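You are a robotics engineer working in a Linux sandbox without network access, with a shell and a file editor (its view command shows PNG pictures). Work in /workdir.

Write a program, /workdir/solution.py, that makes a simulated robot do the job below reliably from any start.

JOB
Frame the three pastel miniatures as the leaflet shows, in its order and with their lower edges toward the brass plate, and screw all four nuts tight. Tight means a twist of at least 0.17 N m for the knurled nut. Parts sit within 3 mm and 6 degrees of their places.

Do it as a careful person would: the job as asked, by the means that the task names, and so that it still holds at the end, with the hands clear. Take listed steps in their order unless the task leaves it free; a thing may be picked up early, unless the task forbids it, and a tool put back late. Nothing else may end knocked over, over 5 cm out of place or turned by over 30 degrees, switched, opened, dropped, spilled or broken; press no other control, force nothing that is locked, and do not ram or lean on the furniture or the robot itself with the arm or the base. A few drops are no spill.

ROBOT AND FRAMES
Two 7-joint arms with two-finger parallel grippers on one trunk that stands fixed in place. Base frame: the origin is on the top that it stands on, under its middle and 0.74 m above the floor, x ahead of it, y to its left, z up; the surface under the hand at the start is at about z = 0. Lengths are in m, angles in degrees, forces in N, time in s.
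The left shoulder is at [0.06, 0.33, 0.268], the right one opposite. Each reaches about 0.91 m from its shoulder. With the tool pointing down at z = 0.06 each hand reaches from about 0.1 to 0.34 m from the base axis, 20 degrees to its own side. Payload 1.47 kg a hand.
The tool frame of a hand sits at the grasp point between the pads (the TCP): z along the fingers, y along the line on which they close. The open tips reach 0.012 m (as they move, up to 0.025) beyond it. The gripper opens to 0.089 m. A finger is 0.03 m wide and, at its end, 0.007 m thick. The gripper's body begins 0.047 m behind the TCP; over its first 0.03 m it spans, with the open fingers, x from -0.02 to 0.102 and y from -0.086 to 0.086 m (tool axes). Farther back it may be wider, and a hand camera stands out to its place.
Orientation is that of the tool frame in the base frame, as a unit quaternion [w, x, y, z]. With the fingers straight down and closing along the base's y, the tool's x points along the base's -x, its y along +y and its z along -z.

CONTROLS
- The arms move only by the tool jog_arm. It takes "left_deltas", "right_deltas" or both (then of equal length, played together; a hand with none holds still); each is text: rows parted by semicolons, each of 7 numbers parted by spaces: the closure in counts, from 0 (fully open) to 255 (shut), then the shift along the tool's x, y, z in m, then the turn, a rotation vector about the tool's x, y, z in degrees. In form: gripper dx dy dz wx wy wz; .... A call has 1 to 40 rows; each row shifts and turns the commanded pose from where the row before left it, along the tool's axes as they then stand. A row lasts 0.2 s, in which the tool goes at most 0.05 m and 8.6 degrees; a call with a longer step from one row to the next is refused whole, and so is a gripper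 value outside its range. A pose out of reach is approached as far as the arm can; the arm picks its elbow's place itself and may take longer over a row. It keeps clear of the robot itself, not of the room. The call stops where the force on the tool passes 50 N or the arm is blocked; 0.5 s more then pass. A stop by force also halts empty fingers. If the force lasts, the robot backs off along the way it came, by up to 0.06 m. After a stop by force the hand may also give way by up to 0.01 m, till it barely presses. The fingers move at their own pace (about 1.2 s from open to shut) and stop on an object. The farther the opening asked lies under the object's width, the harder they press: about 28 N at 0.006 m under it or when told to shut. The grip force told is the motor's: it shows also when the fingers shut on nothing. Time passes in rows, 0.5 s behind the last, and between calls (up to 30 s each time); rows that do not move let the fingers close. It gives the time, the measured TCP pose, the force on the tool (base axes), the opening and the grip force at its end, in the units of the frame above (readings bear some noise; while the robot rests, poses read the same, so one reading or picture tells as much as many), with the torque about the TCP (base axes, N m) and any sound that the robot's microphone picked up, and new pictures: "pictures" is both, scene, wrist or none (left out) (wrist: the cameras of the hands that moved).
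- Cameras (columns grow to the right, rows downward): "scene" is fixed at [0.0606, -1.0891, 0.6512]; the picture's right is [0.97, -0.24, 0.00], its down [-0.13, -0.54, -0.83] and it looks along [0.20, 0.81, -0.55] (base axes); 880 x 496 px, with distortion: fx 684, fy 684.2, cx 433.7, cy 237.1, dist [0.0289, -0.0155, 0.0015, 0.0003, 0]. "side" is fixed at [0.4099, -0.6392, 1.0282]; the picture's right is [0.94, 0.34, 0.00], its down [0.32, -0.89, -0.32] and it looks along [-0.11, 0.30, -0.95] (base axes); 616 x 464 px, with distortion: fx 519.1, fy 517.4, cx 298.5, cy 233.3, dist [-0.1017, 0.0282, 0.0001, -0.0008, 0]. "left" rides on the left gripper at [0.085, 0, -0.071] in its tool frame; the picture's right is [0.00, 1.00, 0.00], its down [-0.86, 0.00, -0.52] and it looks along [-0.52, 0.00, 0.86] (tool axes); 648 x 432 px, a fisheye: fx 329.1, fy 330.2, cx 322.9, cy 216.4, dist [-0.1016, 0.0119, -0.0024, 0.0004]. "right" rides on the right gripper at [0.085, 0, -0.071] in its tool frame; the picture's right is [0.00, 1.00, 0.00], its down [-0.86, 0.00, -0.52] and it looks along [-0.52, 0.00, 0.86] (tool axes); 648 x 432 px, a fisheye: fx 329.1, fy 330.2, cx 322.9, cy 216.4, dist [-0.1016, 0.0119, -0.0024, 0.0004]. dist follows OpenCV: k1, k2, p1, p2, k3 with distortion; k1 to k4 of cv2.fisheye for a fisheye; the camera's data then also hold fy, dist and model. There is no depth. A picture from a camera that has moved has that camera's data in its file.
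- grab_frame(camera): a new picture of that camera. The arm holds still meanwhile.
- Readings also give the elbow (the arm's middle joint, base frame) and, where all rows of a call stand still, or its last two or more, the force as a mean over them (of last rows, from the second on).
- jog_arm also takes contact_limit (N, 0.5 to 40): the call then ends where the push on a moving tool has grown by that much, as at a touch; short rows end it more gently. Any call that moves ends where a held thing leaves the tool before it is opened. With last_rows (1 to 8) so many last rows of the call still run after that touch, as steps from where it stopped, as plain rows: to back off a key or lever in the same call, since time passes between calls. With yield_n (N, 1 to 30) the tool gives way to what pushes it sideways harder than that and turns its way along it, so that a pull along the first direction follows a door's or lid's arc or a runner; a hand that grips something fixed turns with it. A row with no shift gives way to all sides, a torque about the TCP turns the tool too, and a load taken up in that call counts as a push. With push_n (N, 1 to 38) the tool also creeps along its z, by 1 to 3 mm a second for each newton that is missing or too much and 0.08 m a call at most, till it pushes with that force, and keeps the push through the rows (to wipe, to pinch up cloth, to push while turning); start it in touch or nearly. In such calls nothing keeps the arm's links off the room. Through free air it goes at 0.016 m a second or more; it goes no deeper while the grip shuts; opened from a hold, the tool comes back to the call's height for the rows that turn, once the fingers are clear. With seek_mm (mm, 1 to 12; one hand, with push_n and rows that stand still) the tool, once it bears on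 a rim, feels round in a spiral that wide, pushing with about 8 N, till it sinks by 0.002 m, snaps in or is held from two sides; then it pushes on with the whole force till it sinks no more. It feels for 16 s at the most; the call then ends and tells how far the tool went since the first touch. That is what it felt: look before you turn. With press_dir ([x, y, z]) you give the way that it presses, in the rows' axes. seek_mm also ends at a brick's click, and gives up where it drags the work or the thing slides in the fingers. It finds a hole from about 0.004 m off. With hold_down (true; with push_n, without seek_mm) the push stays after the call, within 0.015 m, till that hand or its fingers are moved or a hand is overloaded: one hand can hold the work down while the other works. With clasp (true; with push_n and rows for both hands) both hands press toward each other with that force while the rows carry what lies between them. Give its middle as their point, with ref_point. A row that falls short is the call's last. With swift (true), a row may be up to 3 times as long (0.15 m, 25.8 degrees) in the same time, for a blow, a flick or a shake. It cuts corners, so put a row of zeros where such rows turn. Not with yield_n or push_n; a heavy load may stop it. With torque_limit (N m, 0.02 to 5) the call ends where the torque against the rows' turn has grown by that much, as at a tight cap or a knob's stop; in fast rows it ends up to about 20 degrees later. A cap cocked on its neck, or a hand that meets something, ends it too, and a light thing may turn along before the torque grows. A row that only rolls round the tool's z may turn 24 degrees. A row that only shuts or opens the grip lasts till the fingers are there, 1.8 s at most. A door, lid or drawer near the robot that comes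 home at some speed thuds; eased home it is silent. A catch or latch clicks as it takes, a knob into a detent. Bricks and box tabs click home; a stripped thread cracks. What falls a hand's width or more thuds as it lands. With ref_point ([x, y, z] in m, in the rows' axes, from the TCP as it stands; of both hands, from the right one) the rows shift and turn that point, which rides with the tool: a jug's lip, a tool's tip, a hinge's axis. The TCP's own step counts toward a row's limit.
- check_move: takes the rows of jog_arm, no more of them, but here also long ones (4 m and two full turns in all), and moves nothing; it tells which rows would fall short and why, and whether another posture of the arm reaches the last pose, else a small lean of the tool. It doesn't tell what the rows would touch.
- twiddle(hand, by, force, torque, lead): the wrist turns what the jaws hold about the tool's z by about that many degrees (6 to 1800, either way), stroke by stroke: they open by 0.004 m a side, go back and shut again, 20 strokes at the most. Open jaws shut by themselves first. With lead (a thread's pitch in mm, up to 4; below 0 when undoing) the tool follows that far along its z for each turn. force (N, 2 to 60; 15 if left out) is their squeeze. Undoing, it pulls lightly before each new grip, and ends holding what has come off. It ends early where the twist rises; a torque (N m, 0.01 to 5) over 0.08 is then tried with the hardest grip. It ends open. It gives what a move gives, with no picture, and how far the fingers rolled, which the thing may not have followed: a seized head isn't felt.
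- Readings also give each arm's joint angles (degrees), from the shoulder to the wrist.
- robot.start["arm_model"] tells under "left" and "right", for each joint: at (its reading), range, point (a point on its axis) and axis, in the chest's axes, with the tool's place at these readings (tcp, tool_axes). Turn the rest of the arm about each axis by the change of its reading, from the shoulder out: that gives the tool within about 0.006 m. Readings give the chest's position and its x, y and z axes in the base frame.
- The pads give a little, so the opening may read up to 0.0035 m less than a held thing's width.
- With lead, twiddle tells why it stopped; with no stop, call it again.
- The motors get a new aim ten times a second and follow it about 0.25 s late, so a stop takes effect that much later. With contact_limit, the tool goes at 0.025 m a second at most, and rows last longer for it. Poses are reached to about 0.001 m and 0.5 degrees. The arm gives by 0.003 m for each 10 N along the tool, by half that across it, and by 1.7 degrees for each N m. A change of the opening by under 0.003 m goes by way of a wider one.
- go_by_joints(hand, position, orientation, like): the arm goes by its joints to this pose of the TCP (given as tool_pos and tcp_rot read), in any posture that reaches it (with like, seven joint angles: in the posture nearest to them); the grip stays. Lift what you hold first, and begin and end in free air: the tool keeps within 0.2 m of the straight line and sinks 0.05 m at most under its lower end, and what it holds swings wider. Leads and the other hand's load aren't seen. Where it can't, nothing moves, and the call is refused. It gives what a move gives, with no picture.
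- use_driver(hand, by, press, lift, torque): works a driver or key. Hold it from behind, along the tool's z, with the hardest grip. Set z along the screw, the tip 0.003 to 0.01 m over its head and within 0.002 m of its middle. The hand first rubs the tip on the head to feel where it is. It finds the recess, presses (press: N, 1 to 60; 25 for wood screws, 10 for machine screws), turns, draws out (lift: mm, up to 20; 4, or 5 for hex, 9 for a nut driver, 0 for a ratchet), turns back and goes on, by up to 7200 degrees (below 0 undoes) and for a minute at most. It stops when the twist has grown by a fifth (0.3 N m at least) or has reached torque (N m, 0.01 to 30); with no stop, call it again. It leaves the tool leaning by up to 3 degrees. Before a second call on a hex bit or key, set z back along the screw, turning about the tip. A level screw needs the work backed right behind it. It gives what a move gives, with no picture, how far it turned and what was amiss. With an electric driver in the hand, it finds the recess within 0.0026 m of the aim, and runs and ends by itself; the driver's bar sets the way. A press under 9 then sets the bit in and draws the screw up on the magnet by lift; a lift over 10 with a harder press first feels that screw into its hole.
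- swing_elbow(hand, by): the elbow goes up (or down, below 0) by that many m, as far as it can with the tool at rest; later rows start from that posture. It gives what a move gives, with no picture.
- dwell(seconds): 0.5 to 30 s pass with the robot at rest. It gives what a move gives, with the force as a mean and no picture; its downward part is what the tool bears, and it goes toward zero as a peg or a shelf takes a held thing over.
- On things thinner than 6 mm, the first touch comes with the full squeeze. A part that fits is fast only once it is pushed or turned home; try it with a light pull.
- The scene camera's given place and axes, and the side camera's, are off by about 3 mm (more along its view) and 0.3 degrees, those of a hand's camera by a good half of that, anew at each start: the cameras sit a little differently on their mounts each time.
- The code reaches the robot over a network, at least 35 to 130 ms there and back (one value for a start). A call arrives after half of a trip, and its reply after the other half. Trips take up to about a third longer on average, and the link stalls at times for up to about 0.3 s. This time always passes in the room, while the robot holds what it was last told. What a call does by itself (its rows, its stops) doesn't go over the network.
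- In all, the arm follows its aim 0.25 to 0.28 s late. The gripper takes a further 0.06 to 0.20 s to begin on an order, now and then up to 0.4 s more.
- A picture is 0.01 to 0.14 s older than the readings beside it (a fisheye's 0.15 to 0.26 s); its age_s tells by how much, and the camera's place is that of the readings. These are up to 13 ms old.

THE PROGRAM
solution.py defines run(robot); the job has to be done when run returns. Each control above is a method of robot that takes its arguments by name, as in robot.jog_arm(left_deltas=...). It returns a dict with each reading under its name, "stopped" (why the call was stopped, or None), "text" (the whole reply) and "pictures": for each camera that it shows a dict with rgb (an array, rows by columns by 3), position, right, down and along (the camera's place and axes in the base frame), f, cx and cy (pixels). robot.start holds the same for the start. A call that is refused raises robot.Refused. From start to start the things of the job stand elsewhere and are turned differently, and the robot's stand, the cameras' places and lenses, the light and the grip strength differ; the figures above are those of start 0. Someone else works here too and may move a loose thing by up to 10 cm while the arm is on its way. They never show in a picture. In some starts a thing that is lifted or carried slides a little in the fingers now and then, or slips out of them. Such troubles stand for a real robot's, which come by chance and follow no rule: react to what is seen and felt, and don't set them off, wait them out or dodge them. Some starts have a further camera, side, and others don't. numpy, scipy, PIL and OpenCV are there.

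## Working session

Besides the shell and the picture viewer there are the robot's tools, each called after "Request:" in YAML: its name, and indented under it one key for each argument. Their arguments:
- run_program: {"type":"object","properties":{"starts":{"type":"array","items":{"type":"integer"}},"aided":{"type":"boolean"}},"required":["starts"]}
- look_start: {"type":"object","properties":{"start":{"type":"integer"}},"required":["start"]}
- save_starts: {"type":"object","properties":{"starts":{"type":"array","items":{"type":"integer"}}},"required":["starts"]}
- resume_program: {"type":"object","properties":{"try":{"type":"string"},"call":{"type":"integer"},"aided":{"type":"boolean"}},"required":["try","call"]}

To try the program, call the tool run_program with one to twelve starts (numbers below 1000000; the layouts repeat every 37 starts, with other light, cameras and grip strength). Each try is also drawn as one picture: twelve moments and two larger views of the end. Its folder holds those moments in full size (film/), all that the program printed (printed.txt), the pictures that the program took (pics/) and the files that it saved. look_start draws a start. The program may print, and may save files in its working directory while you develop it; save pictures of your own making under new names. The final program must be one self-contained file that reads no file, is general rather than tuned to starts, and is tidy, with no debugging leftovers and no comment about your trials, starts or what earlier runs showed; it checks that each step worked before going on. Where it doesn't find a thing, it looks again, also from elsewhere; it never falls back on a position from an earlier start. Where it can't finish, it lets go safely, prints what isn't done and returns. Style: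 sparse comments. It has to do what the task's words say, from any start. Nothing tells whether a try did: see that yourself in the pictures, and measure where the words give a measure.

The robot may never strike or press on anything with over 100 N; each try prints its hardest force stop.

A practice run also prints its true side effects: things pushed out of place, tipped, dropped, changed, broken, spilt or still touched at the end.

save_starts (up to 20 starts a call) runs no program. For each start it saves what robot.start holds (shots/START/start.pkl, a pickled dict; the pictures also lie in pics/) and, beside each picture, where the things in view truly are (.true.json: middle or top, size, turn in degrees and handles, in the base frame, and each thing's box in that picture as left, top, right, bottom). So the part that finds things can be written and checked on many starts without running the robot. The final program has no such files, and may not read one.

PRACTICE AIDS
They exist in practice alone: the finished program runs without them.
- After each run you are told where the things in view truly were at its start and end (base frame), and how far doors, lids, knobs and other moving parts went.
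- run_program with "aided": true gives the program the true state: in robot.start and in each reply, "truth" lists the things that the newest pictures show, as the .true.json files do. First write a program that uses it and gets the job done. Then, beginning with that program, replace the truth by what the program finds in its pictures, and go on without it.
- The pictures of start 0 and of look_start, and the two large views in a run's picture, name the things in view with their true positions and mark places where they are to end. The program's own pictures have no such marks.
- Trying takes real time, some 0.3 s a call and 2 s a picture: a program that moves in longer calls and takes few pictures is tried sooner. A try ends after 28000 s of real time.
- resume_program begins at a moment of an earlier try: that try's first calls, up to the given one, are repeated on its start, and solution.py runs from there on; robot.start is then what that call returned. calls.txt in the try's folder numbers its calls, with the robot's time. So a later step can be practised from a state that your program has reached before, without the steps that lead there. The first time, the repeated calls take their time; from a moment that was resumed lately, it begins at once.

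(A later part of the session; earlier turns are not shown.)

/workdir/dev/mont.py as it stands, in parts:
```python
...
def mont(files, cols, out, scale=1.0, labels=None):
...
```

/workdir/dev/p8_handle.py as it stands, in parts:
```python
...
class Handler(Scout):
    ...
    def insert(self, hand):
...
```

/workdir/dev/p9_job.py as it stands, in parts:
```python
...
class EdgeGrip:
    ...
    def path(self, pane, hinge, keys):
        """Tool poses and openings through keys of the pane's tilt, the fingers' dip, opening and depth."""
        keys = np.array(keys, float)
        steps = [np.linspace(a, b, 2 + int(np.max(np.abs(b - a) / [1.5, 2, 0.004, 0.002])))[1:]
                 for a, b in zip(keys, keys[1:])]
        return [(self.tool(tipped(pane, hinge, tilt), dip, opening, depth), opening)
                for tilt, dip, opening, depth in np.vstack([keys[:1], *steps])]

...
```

View /workdir/runs/047_start246918/film.png

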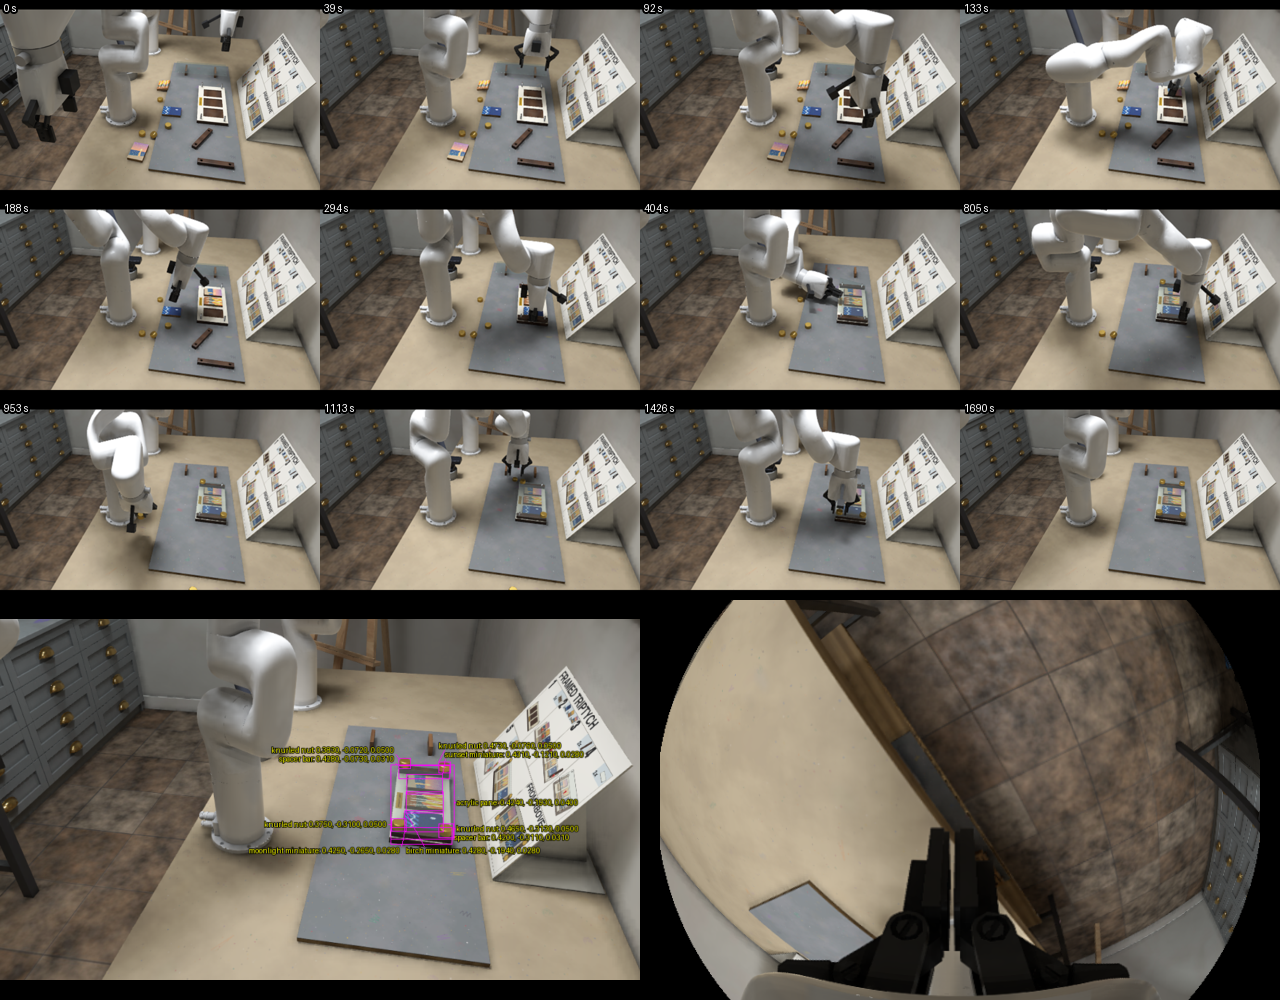

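```bash
cd /workdir && cat dev/mont.py; cat dev/lib.py; ls runs/047_start246918/pics/*.png | sed 's/.*\///;s/.png//' | tr '\n' ' '; echo; grep -n "twiddle" runs/047_start246918/calls.txt | tr '\n' ';'; cat dev/trace.py dev/dbg.py dev/fast.py
```

```text
import sys, cv2, numpy as np
def mont(files, cols, out, scale=1.0, labels=None):
    ims=[]
    for i,f in enumerate(files):
        im=cv2.imread(f) if isinstance(f,str) else f
        if im is None: im=np.zeros((100,100,3),np.uint8)
        im=cv2.resize(im,None,fx=scale,fy=scale,interpolation=cv2.INTER_AREA if scale<1 else cv2.INTER_CUBIC)
        if labels: cv2.putText(im,str(labels[i]),(4,16),0,0.55,(0,255,255),1,cv2.LINE_AA)
        ims.append(im)
    h=max(i.shape[0] for i in ims); w=max(i.shape[1] for i in ims)
    rows=(len(ims)+cols-1)//cols
    M=np.zeros((rows*h,cols*w,3),np.uint8)
    for i,im in enumerate(ims):
        r,c=divmod(i,cols); M[r*h:r*h+im.shape[0],c*w:c*w+im.shape[1]]=im
    cv2.imwrite(out,M)
if __name__=='__main__':
    out=sys.argv[1]; cols=int(sys.argv[2]); sc=float(sys.argv[3]); fs=sys.argv[4:]
    mont(fs,cols,out,sc,[f.split('/')[-1][:-4] if 'shots' not in f else f.split('/')[1] for f in fs])
import pickle,sys,os,glob,time,json
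sys.path.insert(0,'/workdir/dev')
from mont import mont
exec(''.join(open(f).read() for f in sorted(glob.glob('/workdir/dev/p[0-9]_*.py'))))
np.set_printoptions(precision=3,suppress=True,linewidth=200)
def records(run):
    out=[]
    with open(glob.glob(f'/workdir/runs/{run}/log.pkl')[0],'rb') as f:
        while True:
            try: out.append(pickle.load(f))
            except EOFError: return out
def mkview(r,mount=None):
    p=dict(r['pic']); p['rgb']=cv2.imdecode(p['rgb'],1)
    v=View(p,r['T']@(r['mount'] if mount is None else mount)); v.tool=r['T']; v.n=r['n']
    v.blank(placed(r['T'],hand_balls(r['opening'])))
    if r.get('robot') is not None: v.blank(r['robot'])
    return v
def bgr(im): return np.clip(im,0,255).astype(np.uint8)[...,::-1].copy()
def show(run,idx,cols=3,scale=1,out='/workdir/v/a.png',mask=False):
    R=records(run); ims=[]
    for i in idx:
        v=mkview(R[i]); im=v.rgb.copy()
        if mask: im[v.usable==0]+=(60,0,0)
        ims.append(bgr(im))
    mont(ims,cols,out,scale,list(idx))
def overlay(v,items,centre,size=0.09,px=420,gamma=0.6):
    """crop of a view round a 3D point, with outlines drawn"""
    c=v.project(centre); d=np.linalg.norm(centre-v.eye); half=min(size/d*v.focal[0]*0.6,260); k=px/2/half
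    M=np.array([[k,0,px/2-k*c[0]],[0,k,px/2-k*c[1]]])
    im=cv2.warpAffine(bgr(255*(v.rgb/255)**gamma),M,(px,px),flags=cv2.INTER_CUBIC)
    for T,outline,col in items:
        e=outline(apply(inv(T),v.eye)); p=v.project(apply(T,e[:,0])); ok=v.shows(p)
        for q in (p[ok]@M[:,:2].T+M[:,2]): cv2.circle(im,(int(q[0]*8),int(q[1]*8)),8,col,-1,cv2.LINE_AA,3)
    return im
def err(A,B):
    D=inv(B)@A; return np.r_[D[:3,3]*1000,np.degrees(rotvec(D[:3,:3]))]
class _B(Bench):
    def __init__(s,r): s.board=r['board']; s.frame=r['frame']
exec(open('/workdir/dev/aid.py').read().split('def truth_parts')[0])
def rec_truth(r):
    b=_B(r); return [truth_pose(b,t) for t in r['truth'] if t['name'].split()[0] in ORDER+('spacer','knurled')]
def shape_fit(sets,make,p0,doubt,contrast=other_colour,free=(0,1,5),faint=0.1,rounds=4):
    """sets: [(views,T)]; make(p)->outline with fixed point count; returns p"""
    p=np.array(p0,float); sets=[list(s) for s in sets]
    for it in range(rounds):
        A=np.zeros((len(p),len(p))); g=np.zeros(len(p)); rs=[]
        for s in sets:
            views,T=s; T,su=fit(views,T,make(p),contrast,doubt,(4,3),faint=faint); s[1]=T
            if su<0.6: continue
            Js=[];ys=[];ws=[]
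            for v in views:
                eye=apply(inv(T),v.eye); e0=make(p)(eye); f=find_edges(v,T,make(p),contrast,3,())
                if f is None: continue
                P0=apply(T,e0[:,0]); idx=np.array([np.argmin(np.abs(P0-q).sum(1)) for q in f[0]])
                D=[]
                for k in range(len(p)):
                    e1=make(p+np.eye(len(p))[k]*1e-7)(eye)
                    D.append((((apply(T,e1[:,0])-P0)/1e-7)[idx]*f[1]).sum(1) if len(e1)==len(e0) else np.zeros(len(idx)))
                off,tr=pick_edges(f[2],f[3],f[4],np.zeros(len(idx)),0.8,faint)
                Js.append(np.c_[motion_rows(f[0],f[1],T)[:,list(free)],np.array(D).T]); ys.append(off); ws.append(tr/(1+(off/0.7)**2)**2)
            J=np.vstack(Js); y=np.concatenate(ys); w=np.concatenate(ws); H=J.T@(w[:,None]*J)+np.eye(J.shape[1])*1e-3; b=J.T@(w*y); n=len(free)
            K=H[n:,:n]@np.linalg.inv(H[:n,:n]); A+=H[n:,n:]-K@H[:n,n:]; g+=b[n:]-K@b[:n]; rs.append(np.sqrt((w*y*y).sum()/w.sum()))
        p=p+np.linalg.solve(A+np.eye(len(p))*1e5,g); print(len(rs),'rms %.3f'%np.mean(rs),p*1000)
    return p,sets
def take_sets(runs):
    out=[]
    for run in runs:
        R=records(run)
        for i,r in enumerate(R[:-3]):
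            if R[i+3]['load'] and all('take' in x['tag'] and not x['load'] for x in R[i:i+3]):
                name=R[i+3]['load']; T=min((T for n,T in rec_truth(R[i+2]) if n==name),key=lambda T:np.linalg.norm(T[:3,3]-R[i+2]['T'][:3,3]))
                out.append((run,i,name,[mkview(x) for x in R[i:i+3]],T))
    return out
def bench(r):
    b=Framer.__new__(Framer); b.frame,b.board=r['frame'],r['board']; b.parts=[]; b.hands=[]; b.leaflet=None; b.grey=r.get('grey')
    for k,n,T,s in r['parts']:
        p=Part(k,n,T); p.seat=inv(b.frame)@T if s else None; b.parts.append(p)
    b.pane=[p for p in b.parts if p.kind=='pane'][0]
    return b
def vs_truth(p,r):
    c=[t for t in r['truth'] or [] if kind_of({'spacer':'bar','knurled':'nut','acrylic':'pane'}.get(t['name'].split()[0],t['name'].split()[0]))==p.kind.split()[-1]]
    if not c: return '?'
    m=p.middle; t=min(c,key=lambda t:np.linalg.norm(m-t['centre'])); return '%s s%.2f off %s yaw %.0f/%.0f tilt %.0f/%d'%(p.name,p.support,(1000*(m-t['centre'])).round(1),heading(p.T[:3,0]),t['yaw'],tilt_of(p.T),t['tilt'])
def offline(path,joints=None):
    """a Framer as at a checkpoint, without a robot"""
    st=pickle.load(open('/workdir/runs/'+path,'rb')); s0=pickle.load(open('/workdir/shots/0/start.pkl','rb'))
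    class Rb: start={**s0,**st.get('readings',{}),'arm_model':st['arm_model']}
    b=Framer(Rb); vars(b).update(st['bench']); b.parts=[]
    for d in st['bench']['parts']: b.parts.append(Part(d['kind'],d['name'])); vars(b.parts[-1]).update(d)
    for h,d,l in zip(b.hands,st['hands'],st['loads']):
        vars(h).update(d); h.load=None if l is None else b.parts[l]
        if h.grip: g=object.__new__(globals()[h.grip[0]]); vars(g).update(h.grip[1]); h.grip=g
        if 'readings' not in st:
            L=[l for l in open('/workdir/runs/'+path.split('/')[0]+'/log.txt') if l.startswith('    %s go_ #'%h.side[0]) and int(l.split('#')[1].split()[0])<=st['n']][-1]
            q=h.chain.solve(h.aim,np.radians([float(x) for x in L.split('[')[3].split(']')[0].split()]))
            x,y,z,w=Rotation.from_matrix(h.aim[:3,:3]).as_quat()
            h.readings.update({h.side+'_joint angles':np.degrees(q),h.side+'_tool_pos':h.aim[:3,3],h.side+'_tcp_rot':[w,x,y,z],h.side+'_opening':h.grip.width if h.load and h.load.kind!='pane' else h.asked})
    b.pane=[p for p in b.parts if p.kind=='pane'][0]
    return b
000_left 000_right 000_scene 000_side 005_left 008_left 012_left 015_left 019_left 023_left 026_left 030_left 033_left 037_left 040_left 044_left 053_right 057_right 060_right 064_right 067_right 071_right 076_right 080_right 088_right 091_right 096_right 105_right 108_right 124_right 130_right 133_right 138_right 146_right 149_right 159_right 165_right 168_right 172_right 180_right 184_right 194_right 199_right 202_right 206_right 214_right 218_right 229_right 234_right 237_right 241_right 249_right 252_right 262_right 265_right 268_right 272_right 278_left 287_right 296_left 312_right 315_right 319_right 322_right 349_right 352_right 356_right 364_right 367_right 391_right 394_right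 398_right 405_right 409_right 432_right 435_right 438_right 443_right 446_right 450_right 458_right 467_right 470_right 473_right 478_right 481_right 485_right 493_right 502_right 505_right 508_right 513_right 516_right 520_right 527_right 531_right 541_right 544_right 554_right 557_right 569_right 578_right 581_right 584_right 589_right 592_right 596_right 605_right 608_right 611_right 616_right 619_right 624_right 631_right 634_right 644_right 647_right 657_right 660_right 672_right 681_right 684_right 687_right 693_right 696_right 700_right 707_right 710_right 720_right 723_right 734_right 737_right 742_right 750_right 753_right 756_right 761_right 764_right 768_right 775_right 778_right 801_right 804_right 808_right 815_right 818_right 
333:333 530.4 s twiddle;334:334 592.2 s twiddle;335:335 637.6 s twiddle;371:371 742.8 s twiddle;372:372 805.0 s twiddle;373:373 846.4 s twiddle;374:374 858.5 s twiddle;730:730 1363.6 s twiddle;731:731 1426.2 s twiddle;732:732 1463.5 s twiddle;768:768 1566.7 s twiddle;769:769 1628.1 s twiddle;770:770 1673.7 s twiddle;
def _wrap(cls,name,after=None,before=None):
    f=getattr(cls,name)
    def g(self,*a,**k):
        if before: before(self,*a,**k)
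        try: r=f(self,*a,**k)
        except Trouble as e:
            if not getattr(e,'told',0): say('TROUBLE in',name,e); e.told=1
            raise
        if after: after(self,r,*a,**k)
        return r
    g.__name__='_g'; g.__code__=g.__code__.replace(co_name='_g'); setattr(cls,name,g)
def _true(kind,T):
    c=[t for t in _TRUTH.get('now',[]) if kind_of({'spacer':'bar','knurled':'nut','acrylic':'pane'}.get(t['name'].split()[0],t['name'].split()[0]))==kind.split()[-1]]
    if not c or T is None: return ''
    m=middle_of(kind,T); t=min(c,key=lambda t:np.linalg.norm(m-t['centre'])); return 'off %s yaw %.0f/%.0f tilt %.0f/%d'%((1000*(m-t['centre'])).round(1),heading(T[:3,0]),t['yaw'],tilt_of(T),t['tilt'])
_wrap(Framer,'mount',before=lambda s,p:say('MOUNT',p.name),after=lambda s,r,p:checkpoint(('mounted ' if p.seat is not None else 'moved ')+p.name))
_wrap(Framer,'recover',before=lambda s,p:checkpoint('recover '+p.name,part=s.parts.index(p) if p in s.parts else None))
_wrap(Scout,"notice_perched",before=lambda s,*a:setattr(s,"n0",len(s.parts)),after=lambda s,r,*a:(s.missing() or len(s.parts)>s.n0) and say("  perched; missing",s.missing(),[(p.kind,"%.2f"%p.support,_true(p.kind,p.T)) for p in s.parts[s.n0:]]))
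_wrap(Scout,'survey',after=lambda s,r:(say('PANE',err(s.pane.T,s.stand),'BOARD',err(s.board,level(s.frame,0)),s.leaflet is not None),checkpoint('surveyed')))
_wrap(Scout,'notice',after=lambda s,r,*a,**k:say('  loose',' '.join('%s%s%s'%(p.name[:3]+'E'*(p.kind[0]=='e'),(1000*p.middle).round().astype(int),'t%.0f'%tilt_of(p.T) if tilt_of(p.T)>1 else '') for p in s.loose())))
_wrap(Scout,'locate',after=lambda s,r,p,*a:say('  located',p.name,_true(p.kind,p.T)))
_wrap(Scout,'find_pane',after=lambda s,r,*a:say('  pane found',r,_true('pane',s.pane.T)))
_wrap(Handler,'take',after=lambda s,r,p:say('TOOK',p.name,r[0].side,getattr(r[0].grip,'pitch','ROUGH'),'%.1f'%getattr(r[0].grip,'cost',0),r[1]))
_g0=Handler.gauge; Handler.gauge=lambda s,h,v:_g0(h,v)
_wrap(Handler,'gauge',before=lambda s,h,v:setattr(h,'h0',h.hold),after=lambda s,r,h,v:say('  gauged',h.load.name,'SLID' if gap(h.hold,h.h0)[0]>0.002 or gap(h.hold,h.h0)[1]>3 else '',err(h.pose@h.hold,h.pose@h.h0),_true(h.load.kind,h.pose@h.hold)))
_wrap(Handler,'sits',after=lambda s,r,p,v:r or say('  not sitting',p.name,_true(p.kind,p.T)))
_wrap(Framer,'watch_pane',before=lambda s,h:setattr(h,'h0',h.hold),after=lambda s,r,h:say('  watched',err(h.pose@h.hold,h.pose@h.h0),_true('pane',h.pose@h.hold)))
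_wrap(Framer,'hook_pane',after=lambda s,r,*a:say('HOOKED',r))
_wrap(Framer,'take_pane',after=lambda s,r:(say('TOOK pane',r.side,round(90-heading(r.grip.R[:,2]))),checkpoint('pane held')))
_wrap(Framer,'touch',after=lambda s,r,*a:say('TOUCH height %.4f'%r))
for _n in ('push','slide_pane','retighten','insert','screw_on','lay_down','lay_pane','look_round','check_seats'): _wrap(Framer,_n,before=lambda s,*a,_n=_n:say('  >',_n))
_wrap(Hand,'arrive',before=lambda s,g,r:gap(g,s.pose)[0]>0.003 and say('  ARRIVE off',(1000*(s.pose-g)[:3,3]).round(1),_where(8)))
_wrap(Hand,'arrive',before=lambda s,g,r:r['stopped'] or say('  DEV',s.side[0],*(1000*(s.pose-g)[:3,3]).round(2),'%.2f'%gap(g,s.pose)[1],_where(8)))
_wrap(Hand,'rest',before=lambda s:setattr(s,'a0',s.aim),after=lambda s,r:say('  DEV',s.side[0],*(1000*(s.pose-s.a0)[:3,3]).round(2),'%.2f'%gap(s.a0,s.pose)[1],'REST' if s.aim is s.a0 else 'RESET'))
_run0=run
def run(robot):
    try: _run0(robot)
    except Exception: say('CRASH',_tb.format_exc()); _b.print('CRASH',_tb.format_exc()[-300:])
    say('END real %.0fs cpu %.0fs undone %s'%(_time.time()-_T0,_time.process_time(),_BENCH[0].undone()))

_LIMIT=[4200]
_np0=Framer.next_part
def _next(self,name):
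    if _time.time()-_T0>_LIMIT[0] or sum(np.linalg.norm(self.visits[-1]-p)<0.008 for p in self.visits)>7: raise RuntimeError('DEV CAP')
    return _np0(self,name)
Framer.next_part=_next


# ================================================================ development harness (not in the final file)
import pickle as _pk, time as _time, sys as _sys, traceback as _tb, builtins as _b
np.set_printoptions(precision=4, suppress=True, linewidth=220)
_log = open('log.txt', 'w'); _LOG = []; _TRUTH = {}; _T0 = _time.time(); _BENCH = []
def say(*a):
    _log.write(' '.join(str(x) for x in a) + '\n'); _log.flush()
def print(*a):
    say('PRINT', *a); _b.print(*a)
def _where(n=4):
    return '<'.join(f.name for f in _tb.extract_stack()[::-1][2:2+n] if not f.name.startswith('_'))
_N = [0]
class _Counted:
    def __init__(s, robot): s.r, s.Refused, s.start = robot, robot.Refused, dict(robot.start)
    def __getattr__(s, n):
        def f(**kw):
            r = getattr(s.r, n)(**kw); _N[0] += 1; return r
        return f
def checkpoint(tag, **extra):
    b = _BENCH[0]
    st = dict(bench={k: v for k, v in vars(b).items() if k not in ('robot', 'left', 'right', 'hands')}, n=_N[0], extra=extra, readings={k:v for k,v in b.left.readings.items() if k not in ('pictures','text')}, arm_model=b.robot.start['arm_model'],
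              hands=[{k: v for k, v in vars(h).items() if k not in ('robot', 'readings', 'chain', 'load', 'waits')} for h in b.hands],
              loads=[b.parts.index(h.load) if h.load else None for h in b.hands])
    st['bench']['parts'] = [vars(p) for p in b.parts]; st['bench'].pop('pane')
    for d in st['hands']: g = d['grip']; d['grip'] = g and (type(g).__name__, vars(g))
    _pk.dump(st, open('state_%d.pkl' % _N[0], 'wb')); say('CHECKPOINT', _N[0], tag)
def restore(robot, cls, path):
    st = _pk.load(open('/workdir/runs/' + path, 'rb')); robot.start = dict(robot.start); robot.start['arm_model'] = st['arm_model']
    b = cls(robot); _N[0] = st['n']; vars(b).update(st['bench']); b.parts = []
    for d in st['bench']['parts']:
        b.parts.append(Part(d['kind'], d['name'])); vars(b.parts[-1]).update(d)
    for h, d, l in zip(b.hands, st['hands'], st['loads']):
        vars(h).update(d); h.load = None if l is None else b.parts[l]
        if h.grip: g = object.__new__(globals()[h.grip[0]]); vars(g).update(h.grip[1]); h.grip = g
    b.pane = [p for p in b.parts if p.kind == 'pane'][0]
    return b, st['extra']
_call0 = Hand.call
def _call(self, control, **kw):
    try:
        r = _call0(self, control, **kw)
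    except Trouble as e:
        say('   !!', self.side[0], control, str(e)[:200], _where(), 'o', self.read('opening'), self.pose[:3, 3], 't%.1f' % self.readings['time'], (self.readings.get('stopped') or '')[:100], kw.get(self.side + '_deltas', '').count(';') + 1); raise
    if control == 'check_move': say('   ', self.side[0], 'CHECK', r['text'][:200])
    elif control != 'dwell':
        extra = {k: v for k, v in r.items() if not k.startswith(('left_', 'right_', 'chest', 'text', 'time', 'truth', 'pictures', 'stopped', 'left joints', 'right joints'))}
        st = r['stopped'] or ''
        say('   ', self.side[0], control[:3], '#%d %.0fs' % (_N[0], r['time']), self.pose[:3, 3], 'o%.4f' % self.read('opening'), 'F', self.read('ft_force'),
            np.round(np.degrees(self.joints)).astype(int) if control[:2] == 'go' else '', 'TOUCH' if 'changed by as much' in st else st[:150], extra or '', _where())
    return r
Hand.call = _call
_look0 = Hand.look
def _look(self):
    got = {}
    robot = self.robot
    class Tap:
        Refused = robot.Refused
        def __getattr__(s, n): return getattr(robot, n)
        def grab_frame(s, **kw):
            got['r'] = robot.grab_frame(**kw); return got['r']
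    self.robot = Tap()
    try: v = _look0(self)
    finally: self.robot = robot
    p = dict(got['r']['pictures'][self.side]); p['rgb'] = cv2.imencode('.png', np.ascontiguousarray(p['rgb']))[1]
    tr = got['r'].get('truth'); tr = tr.get('things') if isinstance(tr, dict) else tr
    if tr: _TRUTH['now'] = tr
    b = _BENCH[0] if _BENCH else None
    v.n = len(_LOG)
    rec = dict(n=len(_LOG), tag=_where(6), side=self.side, T=self.pose, mount=self.mount, opening=self.read('opening'), pic=p, truth=tr, time=self.readings['time'],
               load=self.load and self.load.name, hold=self.hold, frame=b and b.frame, grey=b and b.grey, board=b and b.board,
               parts=b and [(q.kind, q.name, q.T, q.seat is not None) for q in b.parts],
               robot=b and np.vstack([MAST, b.other(self).balls(True), self.balls()[:26]]))
    _LOG.append(rec['n'])
    with open('log.pkl', 'ab') as f: _pk.dump(rec, f)
    say('    view', rec['n'], self.side[0], rec['tag'])
    return v
Hand.look = _look
_init0 = Bench.__init__
def _init(self, robot):
    _init0(self, _Counted(robot)); _BENCH[:] = [self]
Bench.__init__ = _init
def err(A,B):
    D=inv(B)@A; return np.r_[D[:3,3]*1000,np.degrees(rotvec(D[:3,:3]))].round(2)
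def tell(*words):
    say('   TRUTH',[(t['name'][:7],t['centre'],t['yaw'],t['tilt']) for t in _TRUTH.get('now',[]) if any(w in t['name'] for w in words)])

def _tighten(self, hand, nut, turns):
    hand.call("twiddle", hand=hand.side, by=200.0, force=15, torque=TWIST, lead=1.0)
    hand.aim, hand.asked = hand.pose, hand.read("opening")
    hand.move(raised(hand.aim, 0.06), step=0.015); nut.tight = True
    nut.seat = raised(nut.seat, 0.0055); nut.T = self.frame @ nut.seat
Handler.tighten = _tighten
```

```bash
cd /workdir && python3 - <<'E'
import sys,cv2,numpy as np
sys.path.insert(0,'dev')
from mont import mont
d='runs/047_start246918/pics/'
ids=[391,398,405,409,432,443,450,458,478,485,493,513,520,527,531,544,569,589,596,616,624,631,634,672,693,700,707,710]
ims=[cv2.imread(d+'%03d_right.png'%i)[110:350,200:450] for i in ids]
ims=[(255*(i/255)**0.7).astype(np.uint8) for i in ims]
mont(ims,7,'v/a.png',1.0,ids)
d='runs/047_start237788/pics/'
ids=[142,145,149,161,164,168,172,175,178,203,206,209]
mont([d+'%03d_right.png'%i for i in ids],3,'v/b.png',0.9,ids)
E
sed -n 374,730p runs/047_start246918/calls.txt | awk '{printf "%s:%s ", int($2), substr($4,1,2)}'
```

```text
858:tw 859:jo 861:jo 863:go 864:jo 867:jo 869:jo 872:go 873:dw 873:gr 875:go 876:dw 876:gr 878:go 879:dw 879:gr 882:jo 886:go 886:ch 887:dw 887:gr 888:jo 889:dw 889:gr 890:jo 892:jo 893:dw 893:gr 894:jo 897:jo 899:jo 901:jo 904:jo 905:dw 905:gr 906:jo 908:jo 910:jo 912:jo 913:dw 914:dw 916:go 917:dw 917:gr 919:go 920:dw 920:gr 924:go 925:dw 925:gr 936:jo 938:go 938:ch 939:dw 939:gr 940:jo 941:dw 941:gr 942:jo 943:jo 944:dw 944:gr 945:jo 949:jo 950:jo 953:jo 959:jo 960:dw 960:gr 962:jo 964:jo 965:jo 967:jo 968:dw 969:dw 971:go 972:dw 972:gr 975:go 976:dw 976:gr 978:go 979:dw 979:gr 981:jo 982:go 983:ch 984:dw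 984:gr 985:jo 986:dw 986:gr 987:jo 988:jo 989:dw 989:gr 990:jo 993:jo 995:jo 997:jo 1001:jo 1002:dw 1002:gr 1003:jo 1004:dw 1004:gr 1005:jo 1006:dw 1008:jo 1009:jo 1010:jo 1011:dw 1013:jo 1014:jo 1015:dw 1015:gr 1016:jo 1017:dw 1018:gr 1018:jo 1019:dw 1021:jo 1023:jo 1024:jo 1025:dw 1026:jo 1028:jo 1029:dw 1029:gr 1030:jo 1031:dw 1031:gr 1032:jo 1033:dw 1034:jo 1036:jo 1037:jo 1038:dw 1039:jo 1040:dw 1041:jo 1045:jo 1046:dw 1046:gr 1047:jo 1050:jo 1051:jo 1053:jo 1054:dw 1056:go 1057:dw 1057:gr 1060:go 1062:dw 1062:gr 1064:go 1065:dw 1065:gr 1067:jo 1068:go 1068:ch 1069:dw 1070:gr 1071:jo 1072:dw 1072:gr 1073:jo 1074:jo 1075:dw 1075:gr 1076:jo 1079:jo 1081:jo 1083:jo 1084:dw 1085:dw 1091:go 1093:dw 1093:gr 1095:go 1096:dw 1096:gr 1103:go 1104:dw 1104:gr 1106:jo 1107:go 1107:ch 1108:dw 1108:gr 1109:jo 1110:dw 1110:gr 1111:jo 1113:jo 1114:dw 1114:gr 1115:jo 1118:jo 1120:jo 1122:jo 1126:jo 1127:dw 1127:gr 1128:jo 1129:dw 1129:gr 1130:jo 1131:dw 1132:jo 1134:jo 1135:jo 1136:dw 1137:jo 1139:jo 1140:dw 1140:gr 1141:jo 1142:dw 1142:gr 1143:jo 1144:dw 1146:jo 1148:jo 1148:jo 1150:dw 1151:jo 1152:jo 1154:dw 1154:gr 1155:jo 1156:dw 1156:gr 1156:jo 1158:dw 1159:jo 1161:jo 1162:jo 1163:dw 1164:jo 1165:dw 1166:jo 1170:jo 1171:dw 1171:gr 1172:jo 1175:jo 1176:jo 1178:jo 1179:dw 1180:go 1181:dw 1181:gr 1184:go 1185:dw 1185:gr 1187:go 1188:dw 1188:gr 1190:jo 1192:go 1194:go 1194:ch 1195:dw 1195:gr 1196:jo 1197:dw 1197:gr 1198:jo 1199:jo 1200:dw 1201:gr 1201:jo 1205:jo 1206:jo 1208:jo 1213:jo 1214:dw 1214:gr 1215:jo 1216:dw 1216:gr 1217:jo 1218:dw 1219:jo 1221:jo 1222:jo 1223:dw 1224:jo 1226:jo 1227:dw 1227:gr 1228:jo 1229:dw 1229:gr 1230:jo 1231:dw 1232:jo 1234:jo 1235:jo 1236:dw 1237:jo 1239:jo 1240:dw 1240:gr 1241:jo 1242:dw 1242:gr 1243:dw 1244:jo 1249:jo 1250:dw 1250:gr 1251:jo 1253:jo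 1254:jo 1256:jo 1257:dw 1258:go 1259:dw 1259:gr 1261:go 1262:dw 1262:gr 1265:go 1266:dw 1266:gr 1267:jo 1270:go 1270:ch 1271:dw 1271:gr 1272:jo 1273:dw 1273:gr 1274:jo 1275:jo 1276:dw 1276:gr 1277:jo 1280:jo 1282:jo 1284:jo 1288:jo 1289:dw 1290:gr 1291:jo 1292:dw 1292:gr 1292:jo 1294:dw 1295:jo 1297:jo 1299:jo 1300:dw 1301:jo 1363:tw 
```

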